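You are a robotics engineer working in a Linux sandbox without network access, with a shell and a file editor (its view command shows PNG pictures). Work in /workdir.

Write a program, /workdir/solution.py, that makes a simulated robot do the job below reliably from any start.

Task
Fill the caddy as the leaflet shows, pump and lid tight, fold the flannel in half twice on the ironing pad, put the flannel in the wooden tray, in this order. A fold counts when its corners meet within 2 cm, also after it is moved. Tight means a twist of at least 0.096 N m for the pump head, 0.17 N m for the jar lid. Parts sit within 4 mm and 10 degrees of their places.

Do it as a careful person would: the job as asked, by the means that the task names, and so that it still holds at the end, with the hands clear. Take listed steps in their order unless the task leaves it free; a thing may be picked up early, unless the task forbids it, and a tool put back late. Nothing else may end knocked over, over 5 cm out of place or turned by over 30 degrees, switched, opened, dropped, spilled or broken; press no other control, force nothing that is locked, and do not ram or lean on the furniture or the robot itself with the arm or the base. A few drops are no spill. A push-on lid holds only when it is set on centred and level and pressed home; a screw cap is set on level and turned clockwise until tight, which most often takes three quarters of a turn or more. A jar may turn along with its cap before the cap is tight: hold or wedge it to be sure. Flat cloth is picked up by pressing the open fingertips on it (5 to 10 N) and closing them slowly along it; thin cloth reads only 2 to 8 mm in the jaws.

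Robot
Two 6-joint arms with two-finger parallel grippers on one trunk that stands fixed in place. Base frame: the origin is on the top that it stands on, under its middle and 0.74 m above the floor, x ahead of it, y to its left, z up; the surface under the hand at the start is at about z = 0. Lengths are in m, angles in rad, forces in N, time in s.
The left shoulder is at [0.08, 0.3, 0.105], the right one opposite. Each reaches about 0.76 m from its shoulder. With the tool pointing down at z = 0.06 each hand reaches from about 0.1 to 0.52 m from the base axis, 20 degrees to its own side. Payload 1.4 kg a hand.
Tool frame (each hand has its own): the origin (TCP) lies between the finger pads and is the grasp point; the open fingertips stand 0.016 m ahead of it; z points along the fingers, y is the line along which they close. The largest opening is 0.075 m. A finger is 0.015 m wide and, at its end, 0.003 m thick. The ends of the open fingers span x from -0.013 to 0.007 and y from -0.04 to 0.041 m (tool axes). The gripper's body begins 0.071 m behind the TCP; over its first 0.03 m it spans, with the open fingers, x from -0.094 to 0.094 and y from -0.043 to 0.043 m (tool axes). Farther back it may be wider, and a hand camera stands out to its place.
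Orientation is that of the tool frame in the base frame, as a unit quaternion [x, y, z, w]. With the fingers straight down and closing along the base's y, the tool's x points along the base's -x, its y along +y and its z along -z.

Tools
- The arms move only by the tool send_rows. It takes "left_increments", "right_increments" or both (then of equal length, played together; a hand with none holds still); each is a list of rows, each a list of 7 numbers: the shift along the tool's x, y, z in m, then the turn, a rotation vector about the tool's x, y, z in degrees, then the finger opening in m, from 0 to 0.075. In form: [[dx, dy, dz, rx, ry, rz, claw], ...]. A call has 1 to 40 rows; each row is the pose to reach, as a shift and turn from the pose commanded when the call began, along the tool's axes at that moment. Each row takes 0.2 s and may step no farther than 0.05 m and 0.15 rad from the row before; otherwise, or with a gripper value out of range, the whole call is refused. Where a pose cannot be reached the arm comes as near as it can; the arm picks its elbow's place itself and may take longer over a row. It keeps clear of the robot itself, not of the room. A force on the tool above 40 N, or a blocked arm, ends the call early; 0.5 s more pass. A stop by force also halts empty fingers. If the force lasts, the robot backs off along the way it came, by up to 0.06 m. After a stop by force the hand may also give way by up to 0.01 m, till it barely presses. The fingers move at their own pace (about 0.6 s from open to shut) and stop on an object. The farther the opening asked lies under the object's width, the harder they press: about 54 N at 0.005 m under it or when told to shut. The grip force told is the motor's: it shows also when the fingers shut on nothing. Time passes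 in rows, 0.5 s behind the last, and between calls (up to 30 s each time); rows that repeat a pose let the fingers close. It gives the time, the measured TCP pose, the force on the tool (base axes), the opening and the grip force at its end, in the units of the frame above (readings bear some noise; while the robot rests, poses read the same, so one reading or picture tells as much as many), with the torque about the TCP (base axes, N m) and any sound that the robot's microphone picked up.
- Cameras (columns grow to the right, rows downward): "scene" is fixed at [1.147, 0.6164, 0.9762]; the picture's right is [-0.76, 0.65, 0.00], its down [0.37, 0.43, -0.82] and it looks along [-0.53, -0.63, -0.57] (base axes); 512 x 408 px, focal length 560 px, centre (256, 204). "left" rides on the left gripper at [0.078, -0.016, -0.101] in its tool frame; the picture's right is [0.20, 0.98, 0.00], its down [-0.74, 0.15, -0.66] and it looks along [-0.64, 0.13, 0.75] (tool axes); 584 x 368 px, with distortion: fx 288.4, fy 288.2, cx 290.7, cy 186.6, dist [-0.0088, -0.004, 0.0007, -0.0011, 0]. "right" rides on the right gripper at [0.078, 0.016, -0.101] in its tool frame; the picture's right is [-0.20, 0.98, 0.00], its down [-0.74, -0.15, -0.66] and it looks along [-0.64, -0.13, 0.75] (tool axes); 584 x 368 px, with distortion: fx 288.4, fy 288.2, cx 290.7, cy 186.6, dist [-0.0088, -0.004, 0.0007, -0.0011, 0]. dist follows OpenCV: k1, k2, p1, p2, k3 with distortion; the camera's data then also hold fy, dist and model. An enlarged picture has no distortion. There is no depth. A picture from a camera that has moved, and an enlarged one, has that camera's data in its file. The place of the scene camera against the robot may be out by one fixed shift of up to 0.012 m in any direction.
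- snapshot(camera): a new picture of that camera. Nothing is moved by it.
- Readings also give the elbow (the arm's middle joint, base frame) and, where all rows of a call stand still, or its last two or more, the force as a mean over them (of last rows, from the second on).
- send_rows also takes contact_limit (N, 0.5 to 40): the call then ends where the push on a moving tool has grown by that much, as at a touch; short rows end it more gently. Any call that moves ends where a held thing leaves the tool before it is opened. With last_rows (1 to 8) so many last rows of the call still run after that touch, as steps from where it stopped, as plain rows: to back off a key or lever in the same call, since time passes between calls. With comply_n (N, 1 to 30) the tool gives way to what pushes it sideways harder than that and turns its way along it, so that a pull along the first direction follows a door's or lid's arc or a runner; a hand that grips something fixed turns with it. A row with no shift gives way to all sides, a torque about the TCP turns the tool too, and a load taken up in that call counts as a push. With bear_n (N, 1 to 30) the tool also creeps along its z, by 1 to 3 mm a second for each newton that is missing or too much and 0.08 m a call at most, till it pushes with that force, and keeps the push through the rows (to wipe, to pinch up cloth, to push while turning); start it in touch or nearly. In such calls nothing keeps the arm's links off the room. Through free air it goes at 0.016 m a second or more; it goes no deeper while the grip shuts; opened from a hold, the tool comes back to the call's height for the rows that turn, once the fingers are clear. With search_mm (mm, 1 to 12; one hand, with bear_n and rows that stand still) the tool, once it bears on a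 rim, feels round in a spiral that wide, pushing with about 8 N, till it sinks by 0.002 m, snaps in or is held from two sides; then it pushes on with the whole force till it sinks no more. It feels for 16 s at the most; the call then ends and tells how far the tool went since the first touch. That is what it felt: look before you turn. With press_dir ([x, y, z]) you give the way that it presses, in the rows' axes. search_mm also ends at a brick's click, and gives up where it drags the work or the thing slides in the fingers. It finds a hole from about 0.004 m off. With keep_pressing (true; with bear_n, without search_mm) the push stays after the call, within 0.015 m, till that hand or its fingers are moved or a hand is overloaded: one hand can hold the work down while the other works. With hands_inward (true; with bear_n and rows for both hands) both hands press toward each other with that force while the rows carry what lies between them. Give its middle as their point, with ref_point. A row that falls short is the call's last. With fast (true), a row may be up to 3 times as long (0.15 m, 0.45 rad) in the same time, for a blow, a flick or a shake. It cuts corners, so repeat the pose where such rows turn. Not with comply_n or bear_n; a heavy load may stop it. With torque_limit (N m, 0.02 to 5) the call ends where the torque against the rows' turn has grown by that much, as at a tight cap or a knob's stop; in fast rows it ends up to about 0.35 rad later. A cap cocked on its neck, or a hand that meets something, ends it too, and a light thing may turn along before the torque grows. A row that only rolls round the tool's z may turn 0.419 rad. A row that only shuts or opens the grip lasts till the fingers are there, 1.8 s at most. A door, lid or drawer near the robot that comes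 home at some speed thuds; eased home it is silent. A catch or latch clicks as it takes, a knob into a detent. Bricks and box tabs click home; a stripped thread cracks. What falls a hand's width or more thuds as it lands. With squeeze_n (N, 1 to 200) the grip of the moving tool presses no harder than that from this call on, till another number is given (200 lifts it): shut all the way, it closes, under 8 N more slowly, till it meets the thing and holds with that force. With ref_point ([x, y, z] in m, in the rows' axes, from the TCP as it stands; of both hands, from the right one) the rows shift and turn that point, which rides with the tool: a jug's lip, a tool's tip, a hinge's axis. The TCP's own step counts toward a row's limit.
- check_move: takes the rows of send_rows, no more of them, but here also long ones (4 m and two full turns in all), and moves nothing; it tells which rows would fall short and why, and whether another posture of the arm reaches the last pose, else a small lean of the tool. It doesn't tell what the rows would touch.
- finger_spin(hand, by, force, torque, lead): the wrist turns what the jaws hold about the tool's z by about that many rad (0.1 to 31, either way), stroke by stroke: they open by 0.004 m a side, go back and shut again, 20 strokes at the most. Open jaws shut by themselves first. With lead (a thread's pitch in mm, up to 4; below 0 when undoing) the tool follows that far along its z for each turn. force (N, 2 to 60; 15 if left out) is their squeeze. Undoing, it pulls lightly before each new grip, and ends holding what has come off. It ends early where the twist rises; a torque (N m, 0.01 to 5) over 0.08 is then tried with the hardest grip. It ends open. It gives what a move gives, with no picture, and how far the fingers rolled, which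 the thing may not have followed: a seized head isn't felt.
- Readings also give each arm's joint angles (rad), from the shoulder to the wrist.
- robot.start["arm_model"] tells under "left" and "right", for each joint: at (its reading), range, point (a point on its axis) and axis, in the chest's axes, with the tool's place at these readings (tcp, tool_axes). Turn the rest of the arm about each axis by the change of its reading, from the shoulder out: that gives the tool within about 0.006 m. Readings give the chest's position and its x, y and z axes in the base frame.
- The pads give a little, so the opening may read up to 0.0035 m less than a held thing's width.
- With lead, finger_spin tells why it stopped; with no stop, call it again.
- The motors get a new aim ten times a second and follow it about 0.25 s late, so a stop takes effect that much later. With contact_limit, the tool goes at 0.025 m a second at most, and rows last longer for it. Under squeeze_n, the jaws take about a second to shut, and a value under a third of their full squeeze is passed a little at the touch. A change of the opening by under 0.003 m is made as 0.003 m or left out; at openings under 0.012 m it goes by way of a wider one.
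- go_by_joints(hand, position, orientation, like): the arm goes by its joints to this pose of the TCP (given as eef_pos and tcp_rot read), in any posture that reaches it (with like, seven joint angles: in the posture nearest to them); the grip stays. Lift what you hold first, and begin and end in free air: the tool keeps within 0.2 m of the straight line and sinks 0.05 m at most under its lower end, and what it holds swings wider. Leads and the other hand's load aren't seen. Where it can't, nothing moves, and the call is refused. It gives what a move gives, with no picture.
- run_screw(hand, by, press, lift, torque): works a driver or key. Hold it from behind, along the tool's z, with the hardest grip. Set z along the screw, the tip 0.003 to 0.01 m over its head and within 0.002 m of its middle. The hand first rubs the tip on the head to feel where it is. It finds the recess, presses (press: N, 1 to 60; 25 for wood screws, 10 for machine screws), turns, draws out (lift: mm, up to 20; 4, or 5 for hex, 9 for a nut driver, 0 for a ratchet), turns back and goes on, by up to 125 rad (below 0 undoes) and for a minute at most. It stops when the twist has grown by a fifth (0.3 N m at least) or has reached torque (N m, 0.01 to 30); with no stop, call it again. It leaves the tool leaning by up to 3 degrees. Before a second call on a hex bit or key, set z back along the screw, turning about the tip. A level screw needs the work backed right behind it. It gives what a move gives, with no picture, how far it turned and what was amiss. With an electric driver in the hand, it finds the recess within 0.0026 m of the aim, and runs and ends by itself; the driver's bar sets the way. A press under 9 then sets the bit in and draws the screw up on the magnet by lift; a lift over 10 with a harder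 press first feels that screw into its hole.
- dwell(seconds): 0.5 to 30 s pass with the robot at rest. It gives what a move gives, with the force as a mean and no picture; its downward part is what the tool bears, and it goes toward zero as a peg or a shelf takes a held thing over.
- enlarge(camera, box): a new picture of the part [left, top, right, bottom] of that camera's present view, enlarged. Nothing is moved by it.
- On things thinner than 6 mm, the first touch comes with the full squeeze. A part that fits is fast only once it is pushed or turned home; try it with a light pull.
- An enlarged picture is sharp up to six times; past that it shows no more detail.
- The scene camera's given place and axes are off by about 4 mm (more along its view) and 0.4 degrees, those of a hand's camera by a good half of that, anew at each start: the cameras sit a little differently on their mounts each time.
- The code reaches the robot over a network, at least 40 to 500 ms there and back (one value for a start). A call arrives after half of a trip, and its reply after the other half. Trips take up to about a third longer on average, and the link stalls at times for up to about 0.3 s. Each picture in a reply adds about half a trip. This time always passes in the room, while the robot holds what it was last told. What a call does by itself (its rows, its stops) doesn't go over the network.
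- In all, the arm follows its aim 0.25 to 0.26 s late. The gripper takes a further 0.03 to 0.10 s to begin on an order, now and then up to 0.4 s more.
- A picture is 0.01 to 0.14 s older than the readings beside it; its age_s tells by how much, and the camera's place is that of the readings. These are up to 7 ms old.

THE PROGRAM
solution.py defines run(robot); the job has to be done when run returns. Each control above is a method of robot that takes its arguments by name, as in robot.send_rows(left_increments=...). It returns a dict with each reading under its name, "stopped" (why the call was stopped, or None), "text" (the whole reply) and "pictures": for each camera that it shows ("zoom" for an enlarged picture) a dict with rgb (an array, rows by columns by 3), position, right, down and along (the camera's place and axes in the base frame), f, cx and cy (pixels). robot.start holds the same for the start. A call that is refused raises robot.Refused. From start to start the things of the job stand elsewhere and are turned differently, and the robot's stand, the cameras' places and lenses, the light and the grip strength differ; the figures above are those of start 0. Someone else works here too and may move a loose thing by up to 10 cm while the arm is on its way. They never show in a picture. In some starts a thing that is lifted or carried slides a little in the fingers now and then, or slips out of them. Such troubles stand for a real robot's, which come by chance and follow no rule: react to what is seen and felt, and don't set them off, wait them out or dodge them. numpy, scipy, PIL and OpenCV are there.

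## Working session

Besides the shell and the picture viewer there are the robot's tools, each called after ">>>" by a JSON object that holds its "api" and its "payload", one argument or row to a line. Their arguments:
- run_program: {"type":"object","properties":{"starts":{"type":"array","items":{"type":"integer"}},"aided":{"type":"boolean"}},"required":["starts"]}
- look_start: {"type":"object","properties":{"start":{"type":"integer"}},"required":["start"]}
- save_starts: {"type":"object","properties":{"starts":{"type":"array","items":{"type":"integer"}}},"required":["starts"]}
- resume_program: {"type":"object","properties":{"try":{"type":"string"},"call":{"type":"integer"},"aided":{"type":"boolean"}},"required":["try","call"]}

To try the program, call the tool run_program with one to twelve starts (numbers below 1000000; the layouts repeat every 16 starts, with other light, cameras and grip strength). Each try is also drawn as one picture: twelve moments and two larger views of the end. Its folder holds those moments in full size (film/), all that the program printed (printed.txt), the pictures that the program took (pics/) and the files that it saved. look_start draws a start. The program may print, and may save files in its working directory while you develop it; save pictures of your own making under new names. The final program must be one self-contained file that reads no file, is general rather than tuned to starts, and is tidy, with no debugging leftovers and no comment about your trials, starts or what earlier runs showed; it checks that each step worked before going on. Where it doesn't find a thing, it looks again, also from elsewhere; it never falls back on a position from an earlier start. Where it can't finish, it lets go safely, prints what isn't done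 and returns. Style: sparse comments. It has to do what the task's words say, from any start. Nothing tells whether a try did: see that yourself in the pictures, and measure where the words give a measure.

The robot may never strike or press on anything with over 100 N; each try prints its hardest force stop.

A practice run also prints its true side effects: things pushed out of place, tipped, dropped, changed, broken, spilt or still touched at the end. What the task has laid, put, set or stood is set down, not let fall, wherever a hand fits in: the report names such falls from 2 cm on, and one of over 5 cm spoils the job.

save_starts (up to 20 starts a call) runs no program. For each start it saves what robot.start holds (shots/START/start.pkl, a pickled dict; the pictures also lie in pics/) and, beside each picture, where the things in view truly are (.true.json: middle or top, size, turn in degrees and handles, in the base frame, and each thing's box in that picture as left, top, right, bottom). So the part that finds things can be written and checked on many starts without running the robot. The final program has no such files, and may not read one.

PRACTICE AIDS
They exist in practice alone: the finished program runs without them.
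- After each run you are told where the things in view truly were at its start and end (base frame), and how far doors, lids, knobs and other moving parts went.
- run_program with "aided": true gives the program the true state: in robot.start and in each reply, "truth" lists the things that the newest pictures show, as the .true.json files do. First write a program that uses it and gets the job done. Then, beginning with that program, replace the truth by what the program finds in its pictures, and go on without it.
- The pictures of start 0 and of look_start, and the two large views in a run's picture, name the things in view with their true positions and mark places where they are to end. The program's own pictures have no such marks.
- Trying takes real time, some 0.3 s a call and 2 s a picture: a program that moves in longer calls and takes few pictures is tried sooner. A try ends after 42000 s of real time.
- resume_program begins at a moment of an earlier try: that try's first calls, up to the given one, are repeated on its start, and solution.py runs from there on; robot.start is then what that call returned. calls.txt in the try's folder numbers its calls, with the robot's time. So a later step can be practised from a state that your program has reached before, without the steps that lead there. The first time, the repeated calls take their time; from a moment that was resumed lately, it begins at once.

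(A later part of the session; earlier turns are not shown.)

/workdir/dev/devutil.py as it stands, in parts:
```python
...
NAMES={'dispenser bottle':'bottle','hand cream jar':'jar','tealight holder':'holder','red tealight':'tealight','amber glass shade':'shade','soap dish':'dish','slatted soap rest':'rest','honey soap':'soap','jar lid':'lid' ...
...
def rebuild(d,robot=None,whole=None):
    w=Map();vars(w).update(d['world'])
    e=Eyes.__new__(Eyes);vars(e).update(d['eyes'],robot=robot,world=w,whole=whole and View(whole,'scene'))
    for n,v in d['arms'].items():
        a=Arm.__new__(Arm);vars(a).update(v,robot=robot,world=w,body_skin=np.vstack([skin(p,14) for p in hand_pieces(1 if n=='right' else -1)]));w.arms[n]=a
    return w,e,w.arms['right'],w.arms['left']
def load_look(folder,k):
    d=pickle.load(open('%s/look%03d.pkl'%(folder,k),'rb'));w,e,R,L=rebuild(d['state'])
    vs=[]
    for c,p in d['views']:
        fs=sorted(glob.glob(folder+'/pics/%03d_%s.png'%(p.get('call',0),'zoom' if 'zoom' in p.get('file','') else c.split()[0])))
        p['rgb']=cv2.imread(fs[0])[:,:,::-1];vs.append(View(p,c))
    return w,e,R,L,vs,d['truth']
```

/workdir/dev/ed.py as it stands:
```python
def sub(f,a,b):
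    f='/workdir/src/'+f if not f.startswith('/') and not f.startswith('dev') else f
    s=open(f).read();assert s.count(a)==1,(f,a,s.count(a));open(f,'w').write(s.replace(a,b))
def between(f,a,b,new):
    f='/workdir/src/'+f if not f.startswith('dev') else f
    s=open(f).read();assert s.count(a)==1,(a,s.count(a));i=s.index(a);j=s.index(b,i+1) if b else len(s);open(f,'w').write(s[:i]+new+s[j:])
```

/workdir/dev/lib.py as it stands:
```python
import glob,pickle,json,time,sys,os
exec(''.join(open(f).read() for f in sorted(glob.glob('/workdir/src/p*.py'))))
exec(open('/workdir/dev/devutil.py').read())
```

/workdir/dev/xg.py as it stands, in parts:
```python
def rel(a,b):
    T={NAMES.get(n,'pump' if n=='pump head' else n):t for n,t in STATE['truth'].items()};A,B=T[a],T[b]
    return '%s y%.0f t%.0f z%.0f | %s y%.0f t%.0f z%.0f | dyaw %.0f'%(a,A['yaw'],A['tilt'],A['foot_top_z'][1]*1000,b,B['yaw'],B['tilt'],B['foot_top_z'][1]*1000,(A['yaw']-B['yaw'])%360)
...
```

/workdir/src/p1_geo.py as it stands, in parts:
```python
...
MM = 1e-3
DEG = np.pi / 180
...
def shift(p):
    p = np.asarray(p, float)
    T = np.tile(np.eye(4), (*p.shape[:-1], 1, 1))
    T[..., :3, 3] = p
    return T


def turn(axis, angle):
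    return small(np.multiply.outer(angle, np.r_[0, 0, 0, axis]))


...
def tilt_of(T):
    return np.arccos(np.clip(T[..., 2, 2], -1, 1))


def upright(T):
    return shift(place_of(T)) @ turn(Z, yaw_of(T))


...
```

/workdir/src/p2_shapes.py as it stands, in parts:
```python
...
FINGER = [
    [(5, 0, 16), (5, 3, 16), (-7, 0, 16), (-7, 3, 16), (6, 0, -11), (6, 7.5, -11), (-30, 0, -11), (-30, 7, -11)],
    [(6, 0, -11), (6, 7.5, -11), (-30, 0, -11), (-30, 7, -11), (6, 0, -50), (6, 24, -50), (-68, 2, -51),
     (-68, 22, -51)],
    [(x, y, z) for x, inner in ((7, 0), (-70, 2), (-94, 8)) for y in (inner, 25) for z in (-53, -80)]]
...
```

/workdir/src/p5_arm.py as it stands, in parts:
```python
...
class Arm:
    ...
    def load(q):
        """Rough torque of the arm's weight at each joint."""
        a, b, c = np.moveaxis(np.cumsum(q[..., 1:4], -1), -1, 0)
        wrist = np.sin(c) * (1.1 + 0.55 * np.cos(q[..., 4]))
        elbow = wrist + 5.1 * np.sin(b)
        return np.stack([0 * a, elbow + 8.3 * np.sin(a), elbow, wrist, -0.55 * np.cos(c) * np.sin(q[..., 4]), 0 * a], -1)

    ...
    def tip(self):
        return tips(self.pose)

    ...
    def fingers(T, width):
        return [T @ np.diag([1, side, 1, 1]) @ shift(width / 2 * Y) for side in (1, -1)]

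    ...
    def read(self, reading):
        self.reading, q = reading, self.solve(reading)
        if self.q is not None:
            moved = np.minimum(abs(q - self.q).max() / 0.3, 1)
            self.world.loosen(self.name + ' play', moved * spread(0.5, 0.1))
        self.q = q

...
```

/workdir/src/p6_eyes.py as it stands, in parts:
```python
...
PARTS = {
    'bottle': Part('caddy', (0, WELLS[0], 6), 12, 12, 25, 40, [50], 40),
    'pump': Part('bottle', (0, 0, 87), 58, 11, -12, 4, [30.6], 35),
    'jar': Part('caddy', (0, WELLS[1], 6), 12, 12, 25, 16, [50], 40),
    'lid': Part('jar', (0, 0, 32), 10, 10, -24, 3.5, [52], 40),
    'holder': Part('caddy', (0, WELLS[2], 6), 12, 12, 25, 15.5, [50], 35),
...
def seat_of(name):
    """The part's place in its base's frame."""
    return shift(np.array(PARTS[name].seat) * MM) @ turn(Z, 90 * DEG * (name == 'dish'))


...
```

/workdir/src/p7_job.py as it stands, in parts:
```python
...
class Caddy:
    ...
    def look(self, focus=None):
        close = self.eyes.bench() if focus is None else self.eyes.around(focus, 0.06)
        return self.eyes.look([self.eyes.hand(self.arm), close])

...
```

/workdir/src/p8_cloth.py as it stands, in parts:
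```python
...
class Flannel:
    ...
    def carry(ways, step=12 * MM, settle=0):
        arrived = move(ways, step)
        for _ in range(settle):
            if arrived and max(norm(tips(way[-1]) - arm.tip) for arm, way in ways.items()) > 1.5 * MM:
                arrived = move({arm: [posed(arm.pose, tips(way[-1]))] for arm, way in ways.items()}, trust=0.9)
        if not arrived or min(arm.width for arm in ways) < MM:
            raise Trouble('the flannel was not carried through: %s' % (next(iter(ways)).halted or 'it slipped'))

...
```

```bash
cd /workdir; cat > dev/h1.py <<'E'
exec(open('/workdir/dev/lib.py').read())
# per look: map vs truth of a part relative to its base
import re
d,name=sys.argv[1],sys.argv[2];base=PARTS[name].base
for k in eval(sys.argv[3]):
    D=pickle.load(open('runs/%s/look%03d.pkl'%(d,k+1),'rb'));w,e,R,L=rebuild(D['state'])
    D0=pickle.load(open('runs/%s/look%03d.pkl'%(d,k),'rb'));w0,e0,R0,L0=rebuild(D0['state'])
    T={NAMES.get(n,'pump' if n=='pump head' else n):t for n,t in D0['truth'].items()}
    R.read(R0.reading);rel=inv(upright(w[base]@seat_of(name)))@w[name]
    s=(shift(np.array(T[base]['centre'])*[1,1,0])@turn(Z,np.radians(T[base]['yaw']-90))@seat_of(name))[:3,3]
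    print(k,'map',(rel[:3,3]*1000).round(1),'t%.1f'%(tilt_of(rel)/DEG),'true',((np.array(T[name]['centre'])-s)[:2]*1000).round(),np.array(T[name]['foot_top_z'])*1000,'t',T[name]['tilt'],'y',T[name]['yaw'],'base z',np.array(T[base]['foot_top_z'])*1000,'tip z %.1f'%(R.tip[2]*1000),'inhand',(w.value[name][:3,3]*1000).round(1))
E
grep -n "LOW dish fun0" runs/031_start8/log.txt; sed -n '/> plan dish/,/LOW dish fun1 off2/p' runs/031_start8/log.txt | cut -c1-210 | tail -52
```

```text
110:[110 149] @ LOW dish fun0 off0.0 FAIL [0.2 0.  4.6] tilt0.4 11s [230,-615]90
[85 116] > plan dish
[85 116] < plan Grip(m6.2 pitch38 yaw-84 side0 way[0. 0. 1.]) None cpu 0.1
[85 116] > grasp dish
[86 121]    send_rows 19 {} r p[ 500.2 -660.6   79.6] F[-2.2  0.9  0.2] M[ 0.01  0.01 -0.03] w67.0 g0  
[88 121] look#20 cpu 0.3  bot6 lid6 dis9 hol7 fin10 || cad10 fla10 pad10 lea10 bot7 lid6 dis8 res10 hol9 tea8 jar8 soa9 blo10 sha8 pum7 ERR bottle[-2 -6  0] jar[-1 -5 -1] holder[-1 -5 -1] tealight[-1 -6  0] sha
[89 123]    send_rows 8 {} r p[ 496.2 -659.7   25.7] F[ 4.5 -2.8  0.3] M[ 0.01  0.03 -0.03] w67.0 g0  
[91 123] look#21 cpu 0.2  bot6 lid7 dis6 hol6 soa10 fin9 || bot8 dis7 hol8 soa8 blo10 sha9 ERR bottle[-2 -6  0] jar[-1 -5 -1] holder[-1 -5 -1] tealight[-1 -6  0] shade[-1 -6 -1] dish[-1 -5  0] rest[-1 -5  0] so
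[92 125]    send_rows 4 {} r p[ 497.1 -661.3   19.5] F[-7.1  3.9 -1.6] M[-0.01 -0.03 -0.02] w67.0 g0  
[93 127]    send_rows 8 {} r p[ 501.1 -660.4   26.1] F[ 3.2 -1.6  0.9] M[0.01 0.01 0.  ] w67.0 g0  
[94 130]    send_rows 8 {} r p[ 498.2 -659.1   19. ] F[ 6.5 -4.7  0.2] M[ 0.03  0.09 -0.03] w67.0 g0  
[95 131]    send_rows 2 {'squeeze_n': 35} r p[ 497.3 -659.9   18.4] F[ 2.5 -0.4 -0.2] M[-0.04  0.11  0.03] w54.7 g32  
[95 131] < grasp True cpu 0.7
[96 132]    send_rows 4 {} r p[ 494.3 -657.8   32. ] F[-9.6  5.7 -3.6] M[-0.06 -0.04 -0.04] w54.7 g32  
[96 132] > bring
[97 138]    send_rows 24 {} r p[ 227.2 -509.6   45.8] F[ 1.4 -2.2  1.5] M[ 0.11  0.05 -0.06] w54.7 g32  
[99 138] look#22 cpu 0.4  cad8 bot7 lid7 dis4 jar7 blo8 pum8 || cad10 fla10 pad10 lea10 bot8 lid7 dis7 res10 hol7 tea8 jar8 soa9 blo9 sha8 pum7 ERR bottle[-2 -6  0] jar[-2 -5 -1] holder[-1 -5 -1] tealight[-1 -6
[100 140]    send_rows 2 {} r p[ 226.7 -510.    39.8] F[ 0.4  2.5 -0.3] M[ 0.03  0.05 -0.03] w54.7 g32  
[102 140] look#23 cpu 0.3  cad8 bot7 lid6 dis4 jar8 blo6 pum8 || cad9 fla10 pad10 lea10 dis7 res10 jar8 blo10 ERR bottle[-2 -6  0] jar[-2 -5 -1] holder[-1 -5 -1] tealight[-1 -6  0] shade[-1 -6 -1] dish[-1 -4  1
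[103 143]    send_rows 8 {} r p[ 226.7 -511.9   34.8] F[-0.5  0.8 -0.6] M[0.05 0.03 0.01] w54.7 g32  
[104 145]    send_rows 8 {} r p[ 227.3 -510.7   35.2] F[ 0.2  0.5 -0.8] M[0.04 0.02 0.  ] w54.7 g32  
[106 145] look#24 cpu 0.3  cad9 bot7 lid4 dis5 jar9 blo9 || cad10 fla10 pad10 lea10 dis8 res10 jar8 blo10 ERR bottle[-2 -7  0] jar[-2 -5 -1] holder[-1 -5 -1] tealight[-1 -6  0] shade[-1 -6 -1] dish[-2 -4  1] re
[107 148]    send_rows 12 {} r p[ 226.5 -510.3   28.8] F[-0.1  1.1  2.2] M[0.05 0.09 0.01] w54.7 g33  
[108 149]    send_rows 2 {} r p[ 226.6 -510.4   28.6] F[-0.5  0.5  3.4] M[0.17 0.07 0.  ] w54.7 g32  
[110 149] look#25 cpu 0.3  cad9 bot7 lid5 jar8 blo9 || cad10 fla10 pad10 lea10 dis9 res10 jar7 blo10 ERR bottle[-2 -7  0] jar[-2 -5 -1] holder[-1 -5 -1] tealight[-1 -6  0] shade[-1 -6 -1] dish[-2 -4  1] rest[-1
[110 149] @ LOW dish fun0 off0.0 FAIL [0.2 0.  4.6] tilt0.4 11s [230,-615]90
[111 152]    send_rows 5 {} r p[ 226.5 -508.8   39.7] F[ 0.4 -0.7 -1.9] M[0.03 0.02 0.  ] w54.7 g32  
[112 152]    send_rows 2 {} r p[ 226.8 -507.9   45.3] F[-1.1  1.2 -3.7] M[0.03 0.02 0.06] w54.7 g32  
[114 152] look#26 cpu 0.3  cad9 bot8 lid7 dis5 jar7 blo6 || cad9 fla10 pad10 lea10 dis7 res10 tea7 jar7 blo9 ERR bottle[-2 -7  0] jar[-2 -5 -1] holder[-1 -5 -1] tealight[-1 -6  0] shade[-1 -6 -1] dish[-2 -3  0]
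[115 155]    send_rows 8 {} r p[ 227.3 -508.7   41.8] F[ 0.  -1.2 -0.9] M[0.01 0.   0.  ] w54.7 g32  
[116 157]    send_rows 8 {} r p[ 228.1 -507.6   40.6] F[-0.8 -0.3  0.1] M[0.02 0.01 0.05] w54.7 g33  
[118 157] look#27 cpu 0.3  cad8 bot7 lid8 dis6 jar7 blo9 || cad10 fla10 pad10 lea10 dis7 res10 tea7 jar7 blo9 ERR bottle[-2 -7  0] jar[-2 -5 -1] holder[-1 -5 -1] tealight[-1 -6  0] shade[-1 -6 -1] dish[-2 -3  0
[119 160]    send_rows 8 {} r p[ 227.4 -506.7   39.5] F[0.6 1.6 0. ] M[0.03 0.04 0.  ] w54.7 g32  
[120 162]    send_rows 8 {} r p[ 226.4 -507.9   39.5] F[ 0.2  0.6 -0.7] M[ 0.01  0.03 -0.02] w54.7 g32  
[121 164]    send_rows 8 {} r p[ 226.6 -508.3   38.7] F[ 0.   0.  -0.6] M[ 0.01  0.02 -0.02] w54.7 g32  
[123 164] look#28 cpu 0.3  cad8 bot6 lid8 dis6 jar7 blo8 || cad9 fla10 pad10 lea10 dis7 res10 tea7 jar7 blo10 ERR bottle[-2 -7  0] jar[-2 -5 -1] holder[-1 -5 -1] tealight[-1 -6  0] shade[-1 -6 -1] dish[-1 -4  1
[124 168]    send_rows 12 {} r p[ 227.7 -510.6   28.8] F[ 1.1 -0.9  1.4] M[ 0.12  0.09 -0.08] w54.7 g32  
[125 169]    send_rows 2 {} r p[ 228.1 -510.3   28.4] F[-0.7 -1.1  6.1] M[0.2  0.11 0.05] w54.7 g32  
[127 169] look#29 cpu 0.3  cad9 bot7 lid6 jar8 blo10 || cad10 fla10 pad10 lea10 dis8 res10 tea7 jar8 blo10 ERR bottle[-2 -7  0] jar[-2 -5 -1] holder[-1 -5 -1] tealight[-1 -6  0] shade[-1 -6 -1] dish[-1 -3  1] r
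[127 169] @ LOW dish fun1 off2.0 FAIL [ 0.3 -1.7  4.9] tilt1.5 18s [230,-615]90
```

```bash
cd /workdir; cat > dev/h1.py <<'E'
exec(open('/workdir/dev/lib.py').read())
import re
def low(R,w,name):
    P=np.vstack([carry(F,np.array(FINGER[0])*MM) for F in R.fingers(R.pose,R.width)]);return carry(inv(w[name]),P)[:,2].min()*1000
for arg in sys.argv[1:]:
  d,name,ks=arg.split(':');base=PARTS[name].base;print(arg)
  for k in eval(ks):
    D=pickle.load(open('runs/%s/look%03d.pkl'%(d,k),'rb'));w,e,R,L,vs,truth=load_look('runs/'+d,k);b=low(R,w,name);e.look(vs)
    T={NAMES.get(n,'pump' if n=='pump head' else n):t for n,t in truth.items()}
    rel=inv(upright(w[base]@seat_of(name)))@w[name]
    s=(shift(np.array(T[base]['centre'])*[1,1,0])@turn(Z,np.radians(T[base]['yaw']-90))@seat_of(name))[:3,3]
    print(k,'map',(rel[:3,3]*1000).round(1),'t%.1f'%(tilt_of(rel)/DEG),'true',((np.array(T[name]['centre'])-s)[:2]*1000).round(),np.array(T[name]['foot_top_z'])*1000,'t',T[name]['tilt'],'map foot %.1f'%(w[name][2,3]*1000),'finger over foot %.1f -> %.1f'%(b,low(R,w,name)),'pitch %.0f'%(180-tilt_of(R.pose)/DEG))
E
for s in 9 13 11; do grep -E "look#|> grasp tea|LOW tea" runs/031_start$s/log.txt | sed -n '/grasp tea/,/LOW tea/p' | cut -c1-20 | tr '\n' ' '; echo; done; grep -B3 "LOW bottle" runs/031_start11/log.txt | grep look# | cut -c1-20 | tr '\n' ' '; python dev/h1.py 031_start8:dish:20,21,22,23,24,25,29
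```

```text
[148 187] > grasp te [151 191] look#34 cp [154 195] look#35 cp [160 204] look#36 cp [163 206] look#37 cp [168 215] look#38 cp [172 221] look#39 cp [172 221] @ LOW teal 
[184 305] > grasp te [187 311] look#40 cp [190 315] look#41 cp [196 326] look#42 cp [199 330] look#43 cp [204 339] look#44 cp [209 348] look#45 cp [214 356] look#46 cp [221 370] look#47 cp [221 370] @ LOW teal 
[246 337] > grasp te [249 341] look#56 cp [249 341] > grasp te [252 349] look#57 cp [255 352] look#58 cp [261 363] look#59 cp [264 365] look#60 cp [269 373] look#61 cp [274 381] look#62 cp [279 389] look#63 cp [285 397] look#64 cp [285 397] @ LOW teal 
[43 66] look#10 cpu  [61 90] look#14 cpu  [84 122] look#19 cpu [101 143] look#23 cp [118 166] look#27 cp [138 191] look#32 cp [166 232] look#37 cp 031_start8:dish:20,21,22,23,24,25,29Traceback (most recent call last):
  File "/workdir/dev/h1.py", line 8, in <module>
    D=pickle.load(open('runs/%s/look%03d.pkl'%(d,k),'rb'));w,e,R,L,vs,truth=load_look('runs/'+d,k);b=low(R,w,name);e.look(vs)
                                                                            ~~~~~~~~~^^^^^^^^^^^^^
  File "<string>", line 47, in load_look
IndexError: list index out of range
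```

```bash
cd /workdir; ls runs/031_start8/pics | wc -l; ls runs/031_start8/pics | tail -5; ls runs/031_start8/pics | grep png | tr '\n' ' '
```

```text
228
261_right.png
265_zoom.json
265_zoom.png
266_right.json
266_right.png
000_left.png 000_right.png 000_scene.png 001_zoom.png 002_zoom.png 005_zoom.png 006_right.png 007_scene.png 010_zoom.png 011_right.png 013_zoom.png 014_right.png 021_zoom.png 022_right.png 024_zoom.png 025_right.png 030_zoom.png 031_right.png 033_zoom.png 034_right.png 038_zoom.png 039_right.png 049_zoom.png 050_right.png 054_zoom.png 055_right.png 060_zoom.png 061_right.png 066_zoom.png 067_right.png 069_zoom.png 070_right.png 078_zoom.png 079_right.png 083_zoom.png 084_right.png 089_zoom.png 090_right.png 096_zoom.png 097_right.png 101_zoom.png 102_right.png 104_zoom.png 105_right.png 108_zoom.png 109_right.png 118_zoom.png 119_right.png 121_zoom.png 122_right.png 125_zoom.png 126_right.png 130_zoom.png 131_right.png 134_zoom.png 135_right.png 139_zoom.png 140_right.png 144_zoom.png 145_right.png 149_zoom.png 150_right.png 153_zoom.png 154_right.png 159_zoom.png 160_right.png 164_zoom.png 166_right.png 169_zoom.png 170_right.png 173_zoom.png 174_right.png 178_zoom.png 179_right.png 183_zoom.png 184_right.png 187_zoom.png 188_right.png 193_zoom.png 194_right.png 198_zoom.png 199_right.png 202_zoom.png 203_right.png 205_zoom.png 206_right.png 210_zoom.png 211_right.png 214_zoom.png 215_right.png 219_zoom.png 220_right.png 223_zoom.png 224_right.png 227_zoom.png 228_right.png 231_zoom.png 232_right.png 237_zoom.png 238_right.png 240_zoom.png 241_right.png 244_zoom.png 245_right.png 248_zoom.png 250_right.png 254_zoom.png 255_right.png 257_zoom.png 258_right.png 260_zoom.png 261_right.png 265_zoom.png 266_right.png 
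```

```bash
cd /workdir; sed -n 1,32p runs/031_start8/calls.txt | tr '\n' ';'; echo; wc -l runs/031_start8/calls.txt; grep -c . runs/030_start49/calls.txt; tail -1 runs/030_start49/log.txt; sed -n 1,30p runs/031_start8/log.txt | cut -c1-110
```

```text
1 0.9 s enlarge;2 1.6 s enlarge;3 11.9 s send_rows;4 12.0 s enlarge;5 12.1 s snapshot;6 12.8 s snapshot;7 19.3 s send_rows;8 19.4 s enlarge;9 19.5 s snapshot;10 21.9 s send_rows;11 22.0 s enlarge;12 22.2 s snapshot;13 24.8 s send_rows;14 26.3 s send_rows;15 27.7 s send_rows;16 36.1 s send_rows;17 36.2 s enlarge;18 36.3 s snapshot;19 38.0 s send_rows;20 38.1 s enlarge;21 38.3 s snapshot;22 40.7 s send_rows;23 42.9 s send_rows;24 45.1 s send_rows;25 45.1 s enlarge;26 45.3 s snapshot;27 47.7 s send_rows;28 47.8 s enlarge;29 47.9 s snapshot;30 50.4 s send_rows;31 52.7 s send_rows;32 52.8 s enlarge;
234 runs/031_start8/calls.txt
97
[97 149] @ DONE
[0 0] > survey
[3 12]    send_rows 17 {} r p[ 305.8 -282.1  176.8] F[1.1 0.3 1.4] M[ 0.   -0.01  0.05] w75.0 g0  
[5 12] look#1 cpu 0.6  cad10 fla10 pad10 lea2 bot8 lid8 dis8 res10 hol7 tea9 jar8 soa10 blo10 sha7 pum8 || cad
[6 12] look#2 cpu 0.8  cad10 fla10 pad10 lea10 bot8 lid8 dis8 res10 hol7 tea9 jar8 soa10 blo10 sha8 pum9 || ca
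[6 12] < survey None cpu 9.8
[6 12] CKPT 6 survey
[6 12] @ V 8
[6 12] > install jar
[6 12] > plan jar
[6 12] < plan Grip(m12.4 pitch0 yaw38 side0 way[0. 0. 1.]) None cpu 0.5
[6 12] > grasp jar
[7 19]    send_rows 19 {} r p[ 327.  -545.5   79.6] F[-0.6  0.5  0.4] M[ 0.03  0.06 -0.01] w62.0 g0  
[9 19] look#3 cpu 0.4  cad8 fla10 pad10 dis6 res8 hol6 tea5 jar5 blo9 sha3 pum7 fin10 || cad10 fla10 pad10 lea
[10 22]    send_rows 7 {} r p[ 327.1 -545.8   46.7] F[-0.3 -1.3  0.7] M[-0.03  0.02  0.01] w62.0 g0  
[12 22] look#4 cpu 0.3  cad7 fla9 pad10 dis5 res7 hol6 tea6 jar4 blo10 sha2 pum7 fin10 || cad9 fla10 pad10 lea
[13 25]    send_rows 8 {} r p[ 328.2 -545.8   31.2] F[ 0.3 -0.8  0.5] M[0.04 0.06 0.02] w62.0 g0  
[14 26]    send_rows 2 {'squeeze_n': 40} r p[ 328.2 -545.2   30.6] F[-1.4  0.2  1. ] M[-0.01 -0.04  0.  ] w49.
[14 26] < grasp True cpu 0.9
[15 28]    send_rows 4 {} r p[ 326.6 -543.4   42.9] F[-1.8  1.9 -3.4] M[-0.05 -0.03  0.02] w49.0 g38  
[15 28] > bring
[16 36]    send_rows 38 {} r p[ 238.3 -637.4   70. ] F[-2.   4.9 -2.2] M[0.05 0.04 0.02] w49.0 g38  
[18 36] look#5 cpu 0.3  cad9 lea10 jar7 || cad10 fla10 pad10 lea10 bot8 lid8 dis8 res10 hol8 tea8 jar7 soa9 bl
[19 38]    send_rows 4 {} r p[ 237.1 -638.3   62.7] F[ 0.1  0.6 -0.7] M[0.02 0.01 0.01] w49.0 g38  
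[21 38] look#6 cpu 0.2  cad9 lea10 jar6 || cad9 lea10 bot7 hol8 tea10 jar7 blo10 pum7 ERR bottle[-2 -6  0] jar
[22 41]    send_rows 8 {} r p[ 235.3 -638.9   57.1] F[ 0.   4.1 -0.8] M[ 0.03  0.12 -0.04] w49.0 g38  
[23 43]    send_rows 8 {} r p[ 236.3 -638.9   57.1] F[ 0.7 -0.9  0.4] M[ 0.04  0.02 -0.02] w49.0 g38  
[24 45]    send_rows 8 {} r p[ 236.  -637.8   53.6] F[ 0.3 -0.6 -0.6] M[ 0.01 -0.01  0.04] w49.0 g38  
[26 45] look#7 cpu 0.2  cad9 lea10 jar7 || cad9 lea10 bot7 hol9 tea10 jar7 blo10 pum8 ERR bottle[-2 -6  0] jar
[27 48]    send_rows 8 {} r p[ 236.2 -638.9   56.7] F[ 0.   0.3 -0.2] M[ 0.    0.04 -0.01] w49.0 g38  
[29 48] look#8 cpu 0.2  cad9 lea10 jar6 || cad9 lea10 bot7 hol8 tea10 jar7 blo10 pum7 ERR bottle[-2 -6  0] jar
```

```bash
cd /workdir; python - <<'E'
exec(open('dev/ed.py').read())
sub('dev/devutil.py','''        fs=sorted(glob.glob(folder+'/pics/%03d_%s.png'%(p.get('call',0),'zoom' if 'zoom' in p.get('file','') else c.split()[0])))
''','''        calls=[int(l.split()[0]) for l in open(folder+'/calls.txt') if l.split()[-1] in('enlarge','snapshot')]
        files=sorted([f for f in glob.glob(folder+'/pics/*.png') if '/000_' not in f],key=lambda f:int(f.split('/')[-1].split('_')[0]))
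        fs=[files[calls.index(p['call'])-len(calls)]] if 'call' in p else [folder+'/pics/000_%s.png'%c.split()[0]]
''')
E
python dev/h1.py 031_start8:dish:20,21,22,23,24,25,29 031_start9:tealight:34,35,36,37,38,39 031_start13:tealight:40,41,42,43,47 031_start11:tealight:57,58,59,60,64 031_start11:bottle:10,13,14,18,19,22,23,27,32,37 031_start6:dish:"range(33,46)"
```

```text
031_start8:dish:20,21,22,23,24,25,29
20 map [-159.  -271.4   -6. ] t0.0 true [ 270. -159.] [ 0. 16.] t 0 map foot 0.0 finger over foot 65.6 -> 67.4 pitch 38
21 map [-159.1 -271.3   -6. ] t0.0 true [ 270. -159.] [ 0. 16.] t 0 map foot 0.0 finger over foot 12.4 -> 11.4 pitch 37
22 map [ 1.1 -0.2 20.6] t0.8 true [0. 0.] [26. 43.] t 1 map foot 26.6 finger over foot 5.2 -> 4.2 pitch 37
23 map [ 0.7 -0.1 15.6] t0.6 true [0. 0.] [21. 38.] t 1 map foot 21.6 finger over foot 4.2 -> 3.6 pitch 38
24 map [-0.2 -0.7 10.9] t0.1 true [ 1. -1.] [16. 33.] t 1 map foot 16.9 finger over foot 3.6 -> 3.7 pitch 39
25 map [0.2 0.  4.6] t0.4 true [ 0. -1.] [ 9. 27.] t 1 map foot 10.6 finger over foot 3.7 -> 4.0 pitch 39
29 map [ 0.3 -1.7  4.9] t1.5 true [ 1. -1.] [ 9. 28.] t 2 map foot 10.9 finger over foot 3.7 -> 3.8 pitch 40
031_start9:tealight:34,35,36,37,38,39
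34 map [ 61.1 179.4 -31. ] t0.0 true [191.  11.] [ 0. 16.] t 0 map foot 0.0 finger over foot 54.9 -> 55.3 pitch 8
35 map [ 61.1 179.5 -31. ] t0.0 true [191.  11.] [ 0. 16.] t 0 map foot 0.0 finger over foot 25.8 -> 25.7 pitch 8
36 map [ 0.9  2.2 21.9] t1.8 true [ 4. -1.] [53. 69.] t 1 map foot 52.8 finger over foot 5.0 -> 4.2 pitch 7
37 map [-0.1  0.7 14.6] t1.1 true [2. 0.] [45. 62.] t 1 map foot 45.6 finger over foot 4.2 -> 3.9 pitch 8
38 map [-0.3 -0.5 10.2] t0.2 true [1. 0.] [40. 58.] t 2 map foot 41.1 finger over foot 3.9 -> 3.6 pitch 10
39 map [-0.3 -0.5  5. ] t0.3 true [1. 0.] [35. 53.] t 3 map foot 36.0 finger over foot 3.6 -> 3.9 pitch 10
031_start13:tealight:40,41,42,43,47
40 map [ 22.4 230.4 -31.2] t0.0 true [231.   6.] [ 0. 16.] t 0 map foot 0.0 finger over foot 58.0 -> 58.5 pitch 15
41 map [ 22.4 230.3 -31.2] t0.0 true [231.   6.] [ 0. 16.] t 0 map foot 0.0 finger over foot 25.2 -> 25.3 pitch 15
42 map [-1.3  0.5 28.6] t0.5 true [1. 1.] [59. 75.] t 0 map foot 59.9 finger over foot 6.0 -> 4.4 pitch 15
43 map [ 1.2  1.5 22.6] t0.9 true [ 2. -1.] [52. 69.] t 1 map foot 53.9 finger over foot 4.4 -> 4.2 pitch 16
47 map [ 1.2 -0.2  4.6] t0.8 true [ 0. -1.] [34. 51.] t 1 map foot 36.0 finger over foot 4.1 -> 3.5 pitch 16
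031_start11:tealight:57,58,59,60,64
57 map [ 135.7 -118.   -31.4] t0.0 true [170. -55.] [ 0. 16.] t 0 map foot 0.0 finger over foot 55.0 -> 54.8 pitch 0
58 map [ 135.8 -117.9  -31.4] t0.0 true [170. -55.] [ 0. 16.] t 0 map foot 0.0 finger over foot 20.5 -> 20.1 pitch 0
59 map [ 1.6  1.8 24.3] t1.8 true [0. 3.] [56. 72.] t 0 map foot 55.7 finger over foot 7.2 -> 6.5 pitch 0
60 map [-0.5 -0.2 17.7] t1.3 true [-1.  0.] [49. 67.] t 2 map foot 49.1 finger over foot 6.5 -> 6.3 pitch 2
64 map [-0.4 -0.7  2.2] t0.3 true [-1. -1.] [32. 52.] t 3 map foot 33.7 finger over foot 6.1 -> 6.1 pitch 4
031_start11:bottle:10,13,14,18,19,22,23,27,32,37
10 map [ 0.5 -0.3  0.2] t0.1 true [0. 1.] [  6. 105.] t 1 map foot 6.2 finger over foot 38.4 -> 38.4 pitch 16
13 map [-0.9 -4.  19.8] t8.0 true [2. 3.] [ 20. 128.] t 9 map foot 25.8 finger over foot 38.3 -> 38.3 pitch 20
14 map [-0.5 -1.3  5.8] t0.3 true [-1.  0.] [ 11. 111.] t 2 map foot 11.8 finger over foot 38.3 -> 38.4 pitch 16
18 map [-0.5 -2.1 20.3] t8.0 true [2. 5.] [ 21. 129.] t 9 map foot 26.3 finger over foot 38.4 -> 38.4 pitch 20
19 map [-0.3 -1.3  5.8] t0.2 true [-2.  0.] [ 11. 111.] t 2 map foot 11.7 finger over foot 38.4 -> 38.4 pitch 17
22 map [-1.6 -2.  18.5] t8.1 true [1. 5.] [ 19. 127.] t 9 map foot 24.5 finger over foot 38.4 -> 38.4 pitch 20
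23 map [ 0.1 -1.3  5.8] t0.7 true [-2.  1.] [ 11. 111.] t 2 map foot 11.8 finger over foot 38.4 -> 38.4 pitch 17
27 map [ 0.3 -1.   8.5] t0.3 true [0. 1.] [ 14. 114.] t 2 map foot 14.4 finger over foot 38.4 -> 38.6 pitch 17
32 map [ 0.3 -2.9 11.2] t1.0 true [-1. -1.] [ 16. 117.] t 3 map foot 17.2 finger over foot 38.4 -> 38.3 pitch 17
37 map [-0.3 -0.9  0.6] t0.5 true [-1.  0.] [  6. 106.] t 2 map foot 6.5 finger over foot 38.4 -> 38.3 pitch 17
031_start6:dish:range(33,46)
33 map [ -48.9 -145.7   -6. ] t0.0 true [146. -49.] [ 0. 16.] t 0 map foot -0.0 finger over foot 57.6 -> 58.9 pitch 1
34 map [ -48.8 -145.7   -6. ] t0.0 true [146. -49.] [ 0. 16.] t 0 map foot -0.0 finger over foot 54.0 -> 54.0 pitch 45
35 map [ -48.7 -145.7   -6. ] t0.0 true [146. -49.] [ 0. 16.] t 0 map foot -0.0 finger over foot 25.6 -> 25.7 pitch 46
36 map [ -53.4 -162.7   13.3] t4.4 true [152. -62.] [13. 40.] t 7 map foot 19.3 finger over foot 9.7 -> 10.5 pitch 41
37 map [ -45.3 -147.2    0.7] t1.1 true [137. -55.] [ 5. 26.] t 3 map foot 6.7 finger over foot 10.5 -> 10.4 pitch 46
38 map [ -48.3 -149.8   -2.8] t0.5 true [141. -56.] [ 2. 22.] t 3 map foot 3.3 finger over foot 10.4 -> 10.3 pitch 46
39 map [ -48.2 -150.4   -4.4] t0.1 true [142. -57.] [ 0. 21.] t 3 map foot 1.6 finger over foot 10.3 -> 10.5 pitch 46
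40 map [ -49.7 -148.3   -6. ] t0.0 true [142. -56.] [ 0. 16.] t 0 map foot -0.0 finger over foot 26.9 -> 26.8 pitch 44
41 map [ -49.6 -148.6   -6. ] t0.0 true [142. -56.] [ 0. 16.] t 0 map foot 0.0 finger over foot 51.9 -> 52.9 pitch 4
42 map [ -49.6 -148.6   -6. ] t0.0 true [142. -56.] [ 0. 16.] t 0 map foot -0.0 finger over foot 53.7 -> 54.1 pitch 0
43 map [ -49.7 -148.6   -6. ] t0.0 true [142. -56.] [ 0. 16.] t 0 map foot -0.0 finger over foot 27.0 -> 26.9 pitch 1
44 map [-0.8  0.4 25.4] t0.6 true [-10.  -1.] [32. 48.] t 0 map foot 31.5 finger over foot 7.4 -> 7.1 pitch 0
45 map [-2.1  0.1 19.8] t1.7 true [-9. -2.] [25. 42.] t 1 map foot 25.8 finger over foot 7.1 -> 6.7 pitch 1
```

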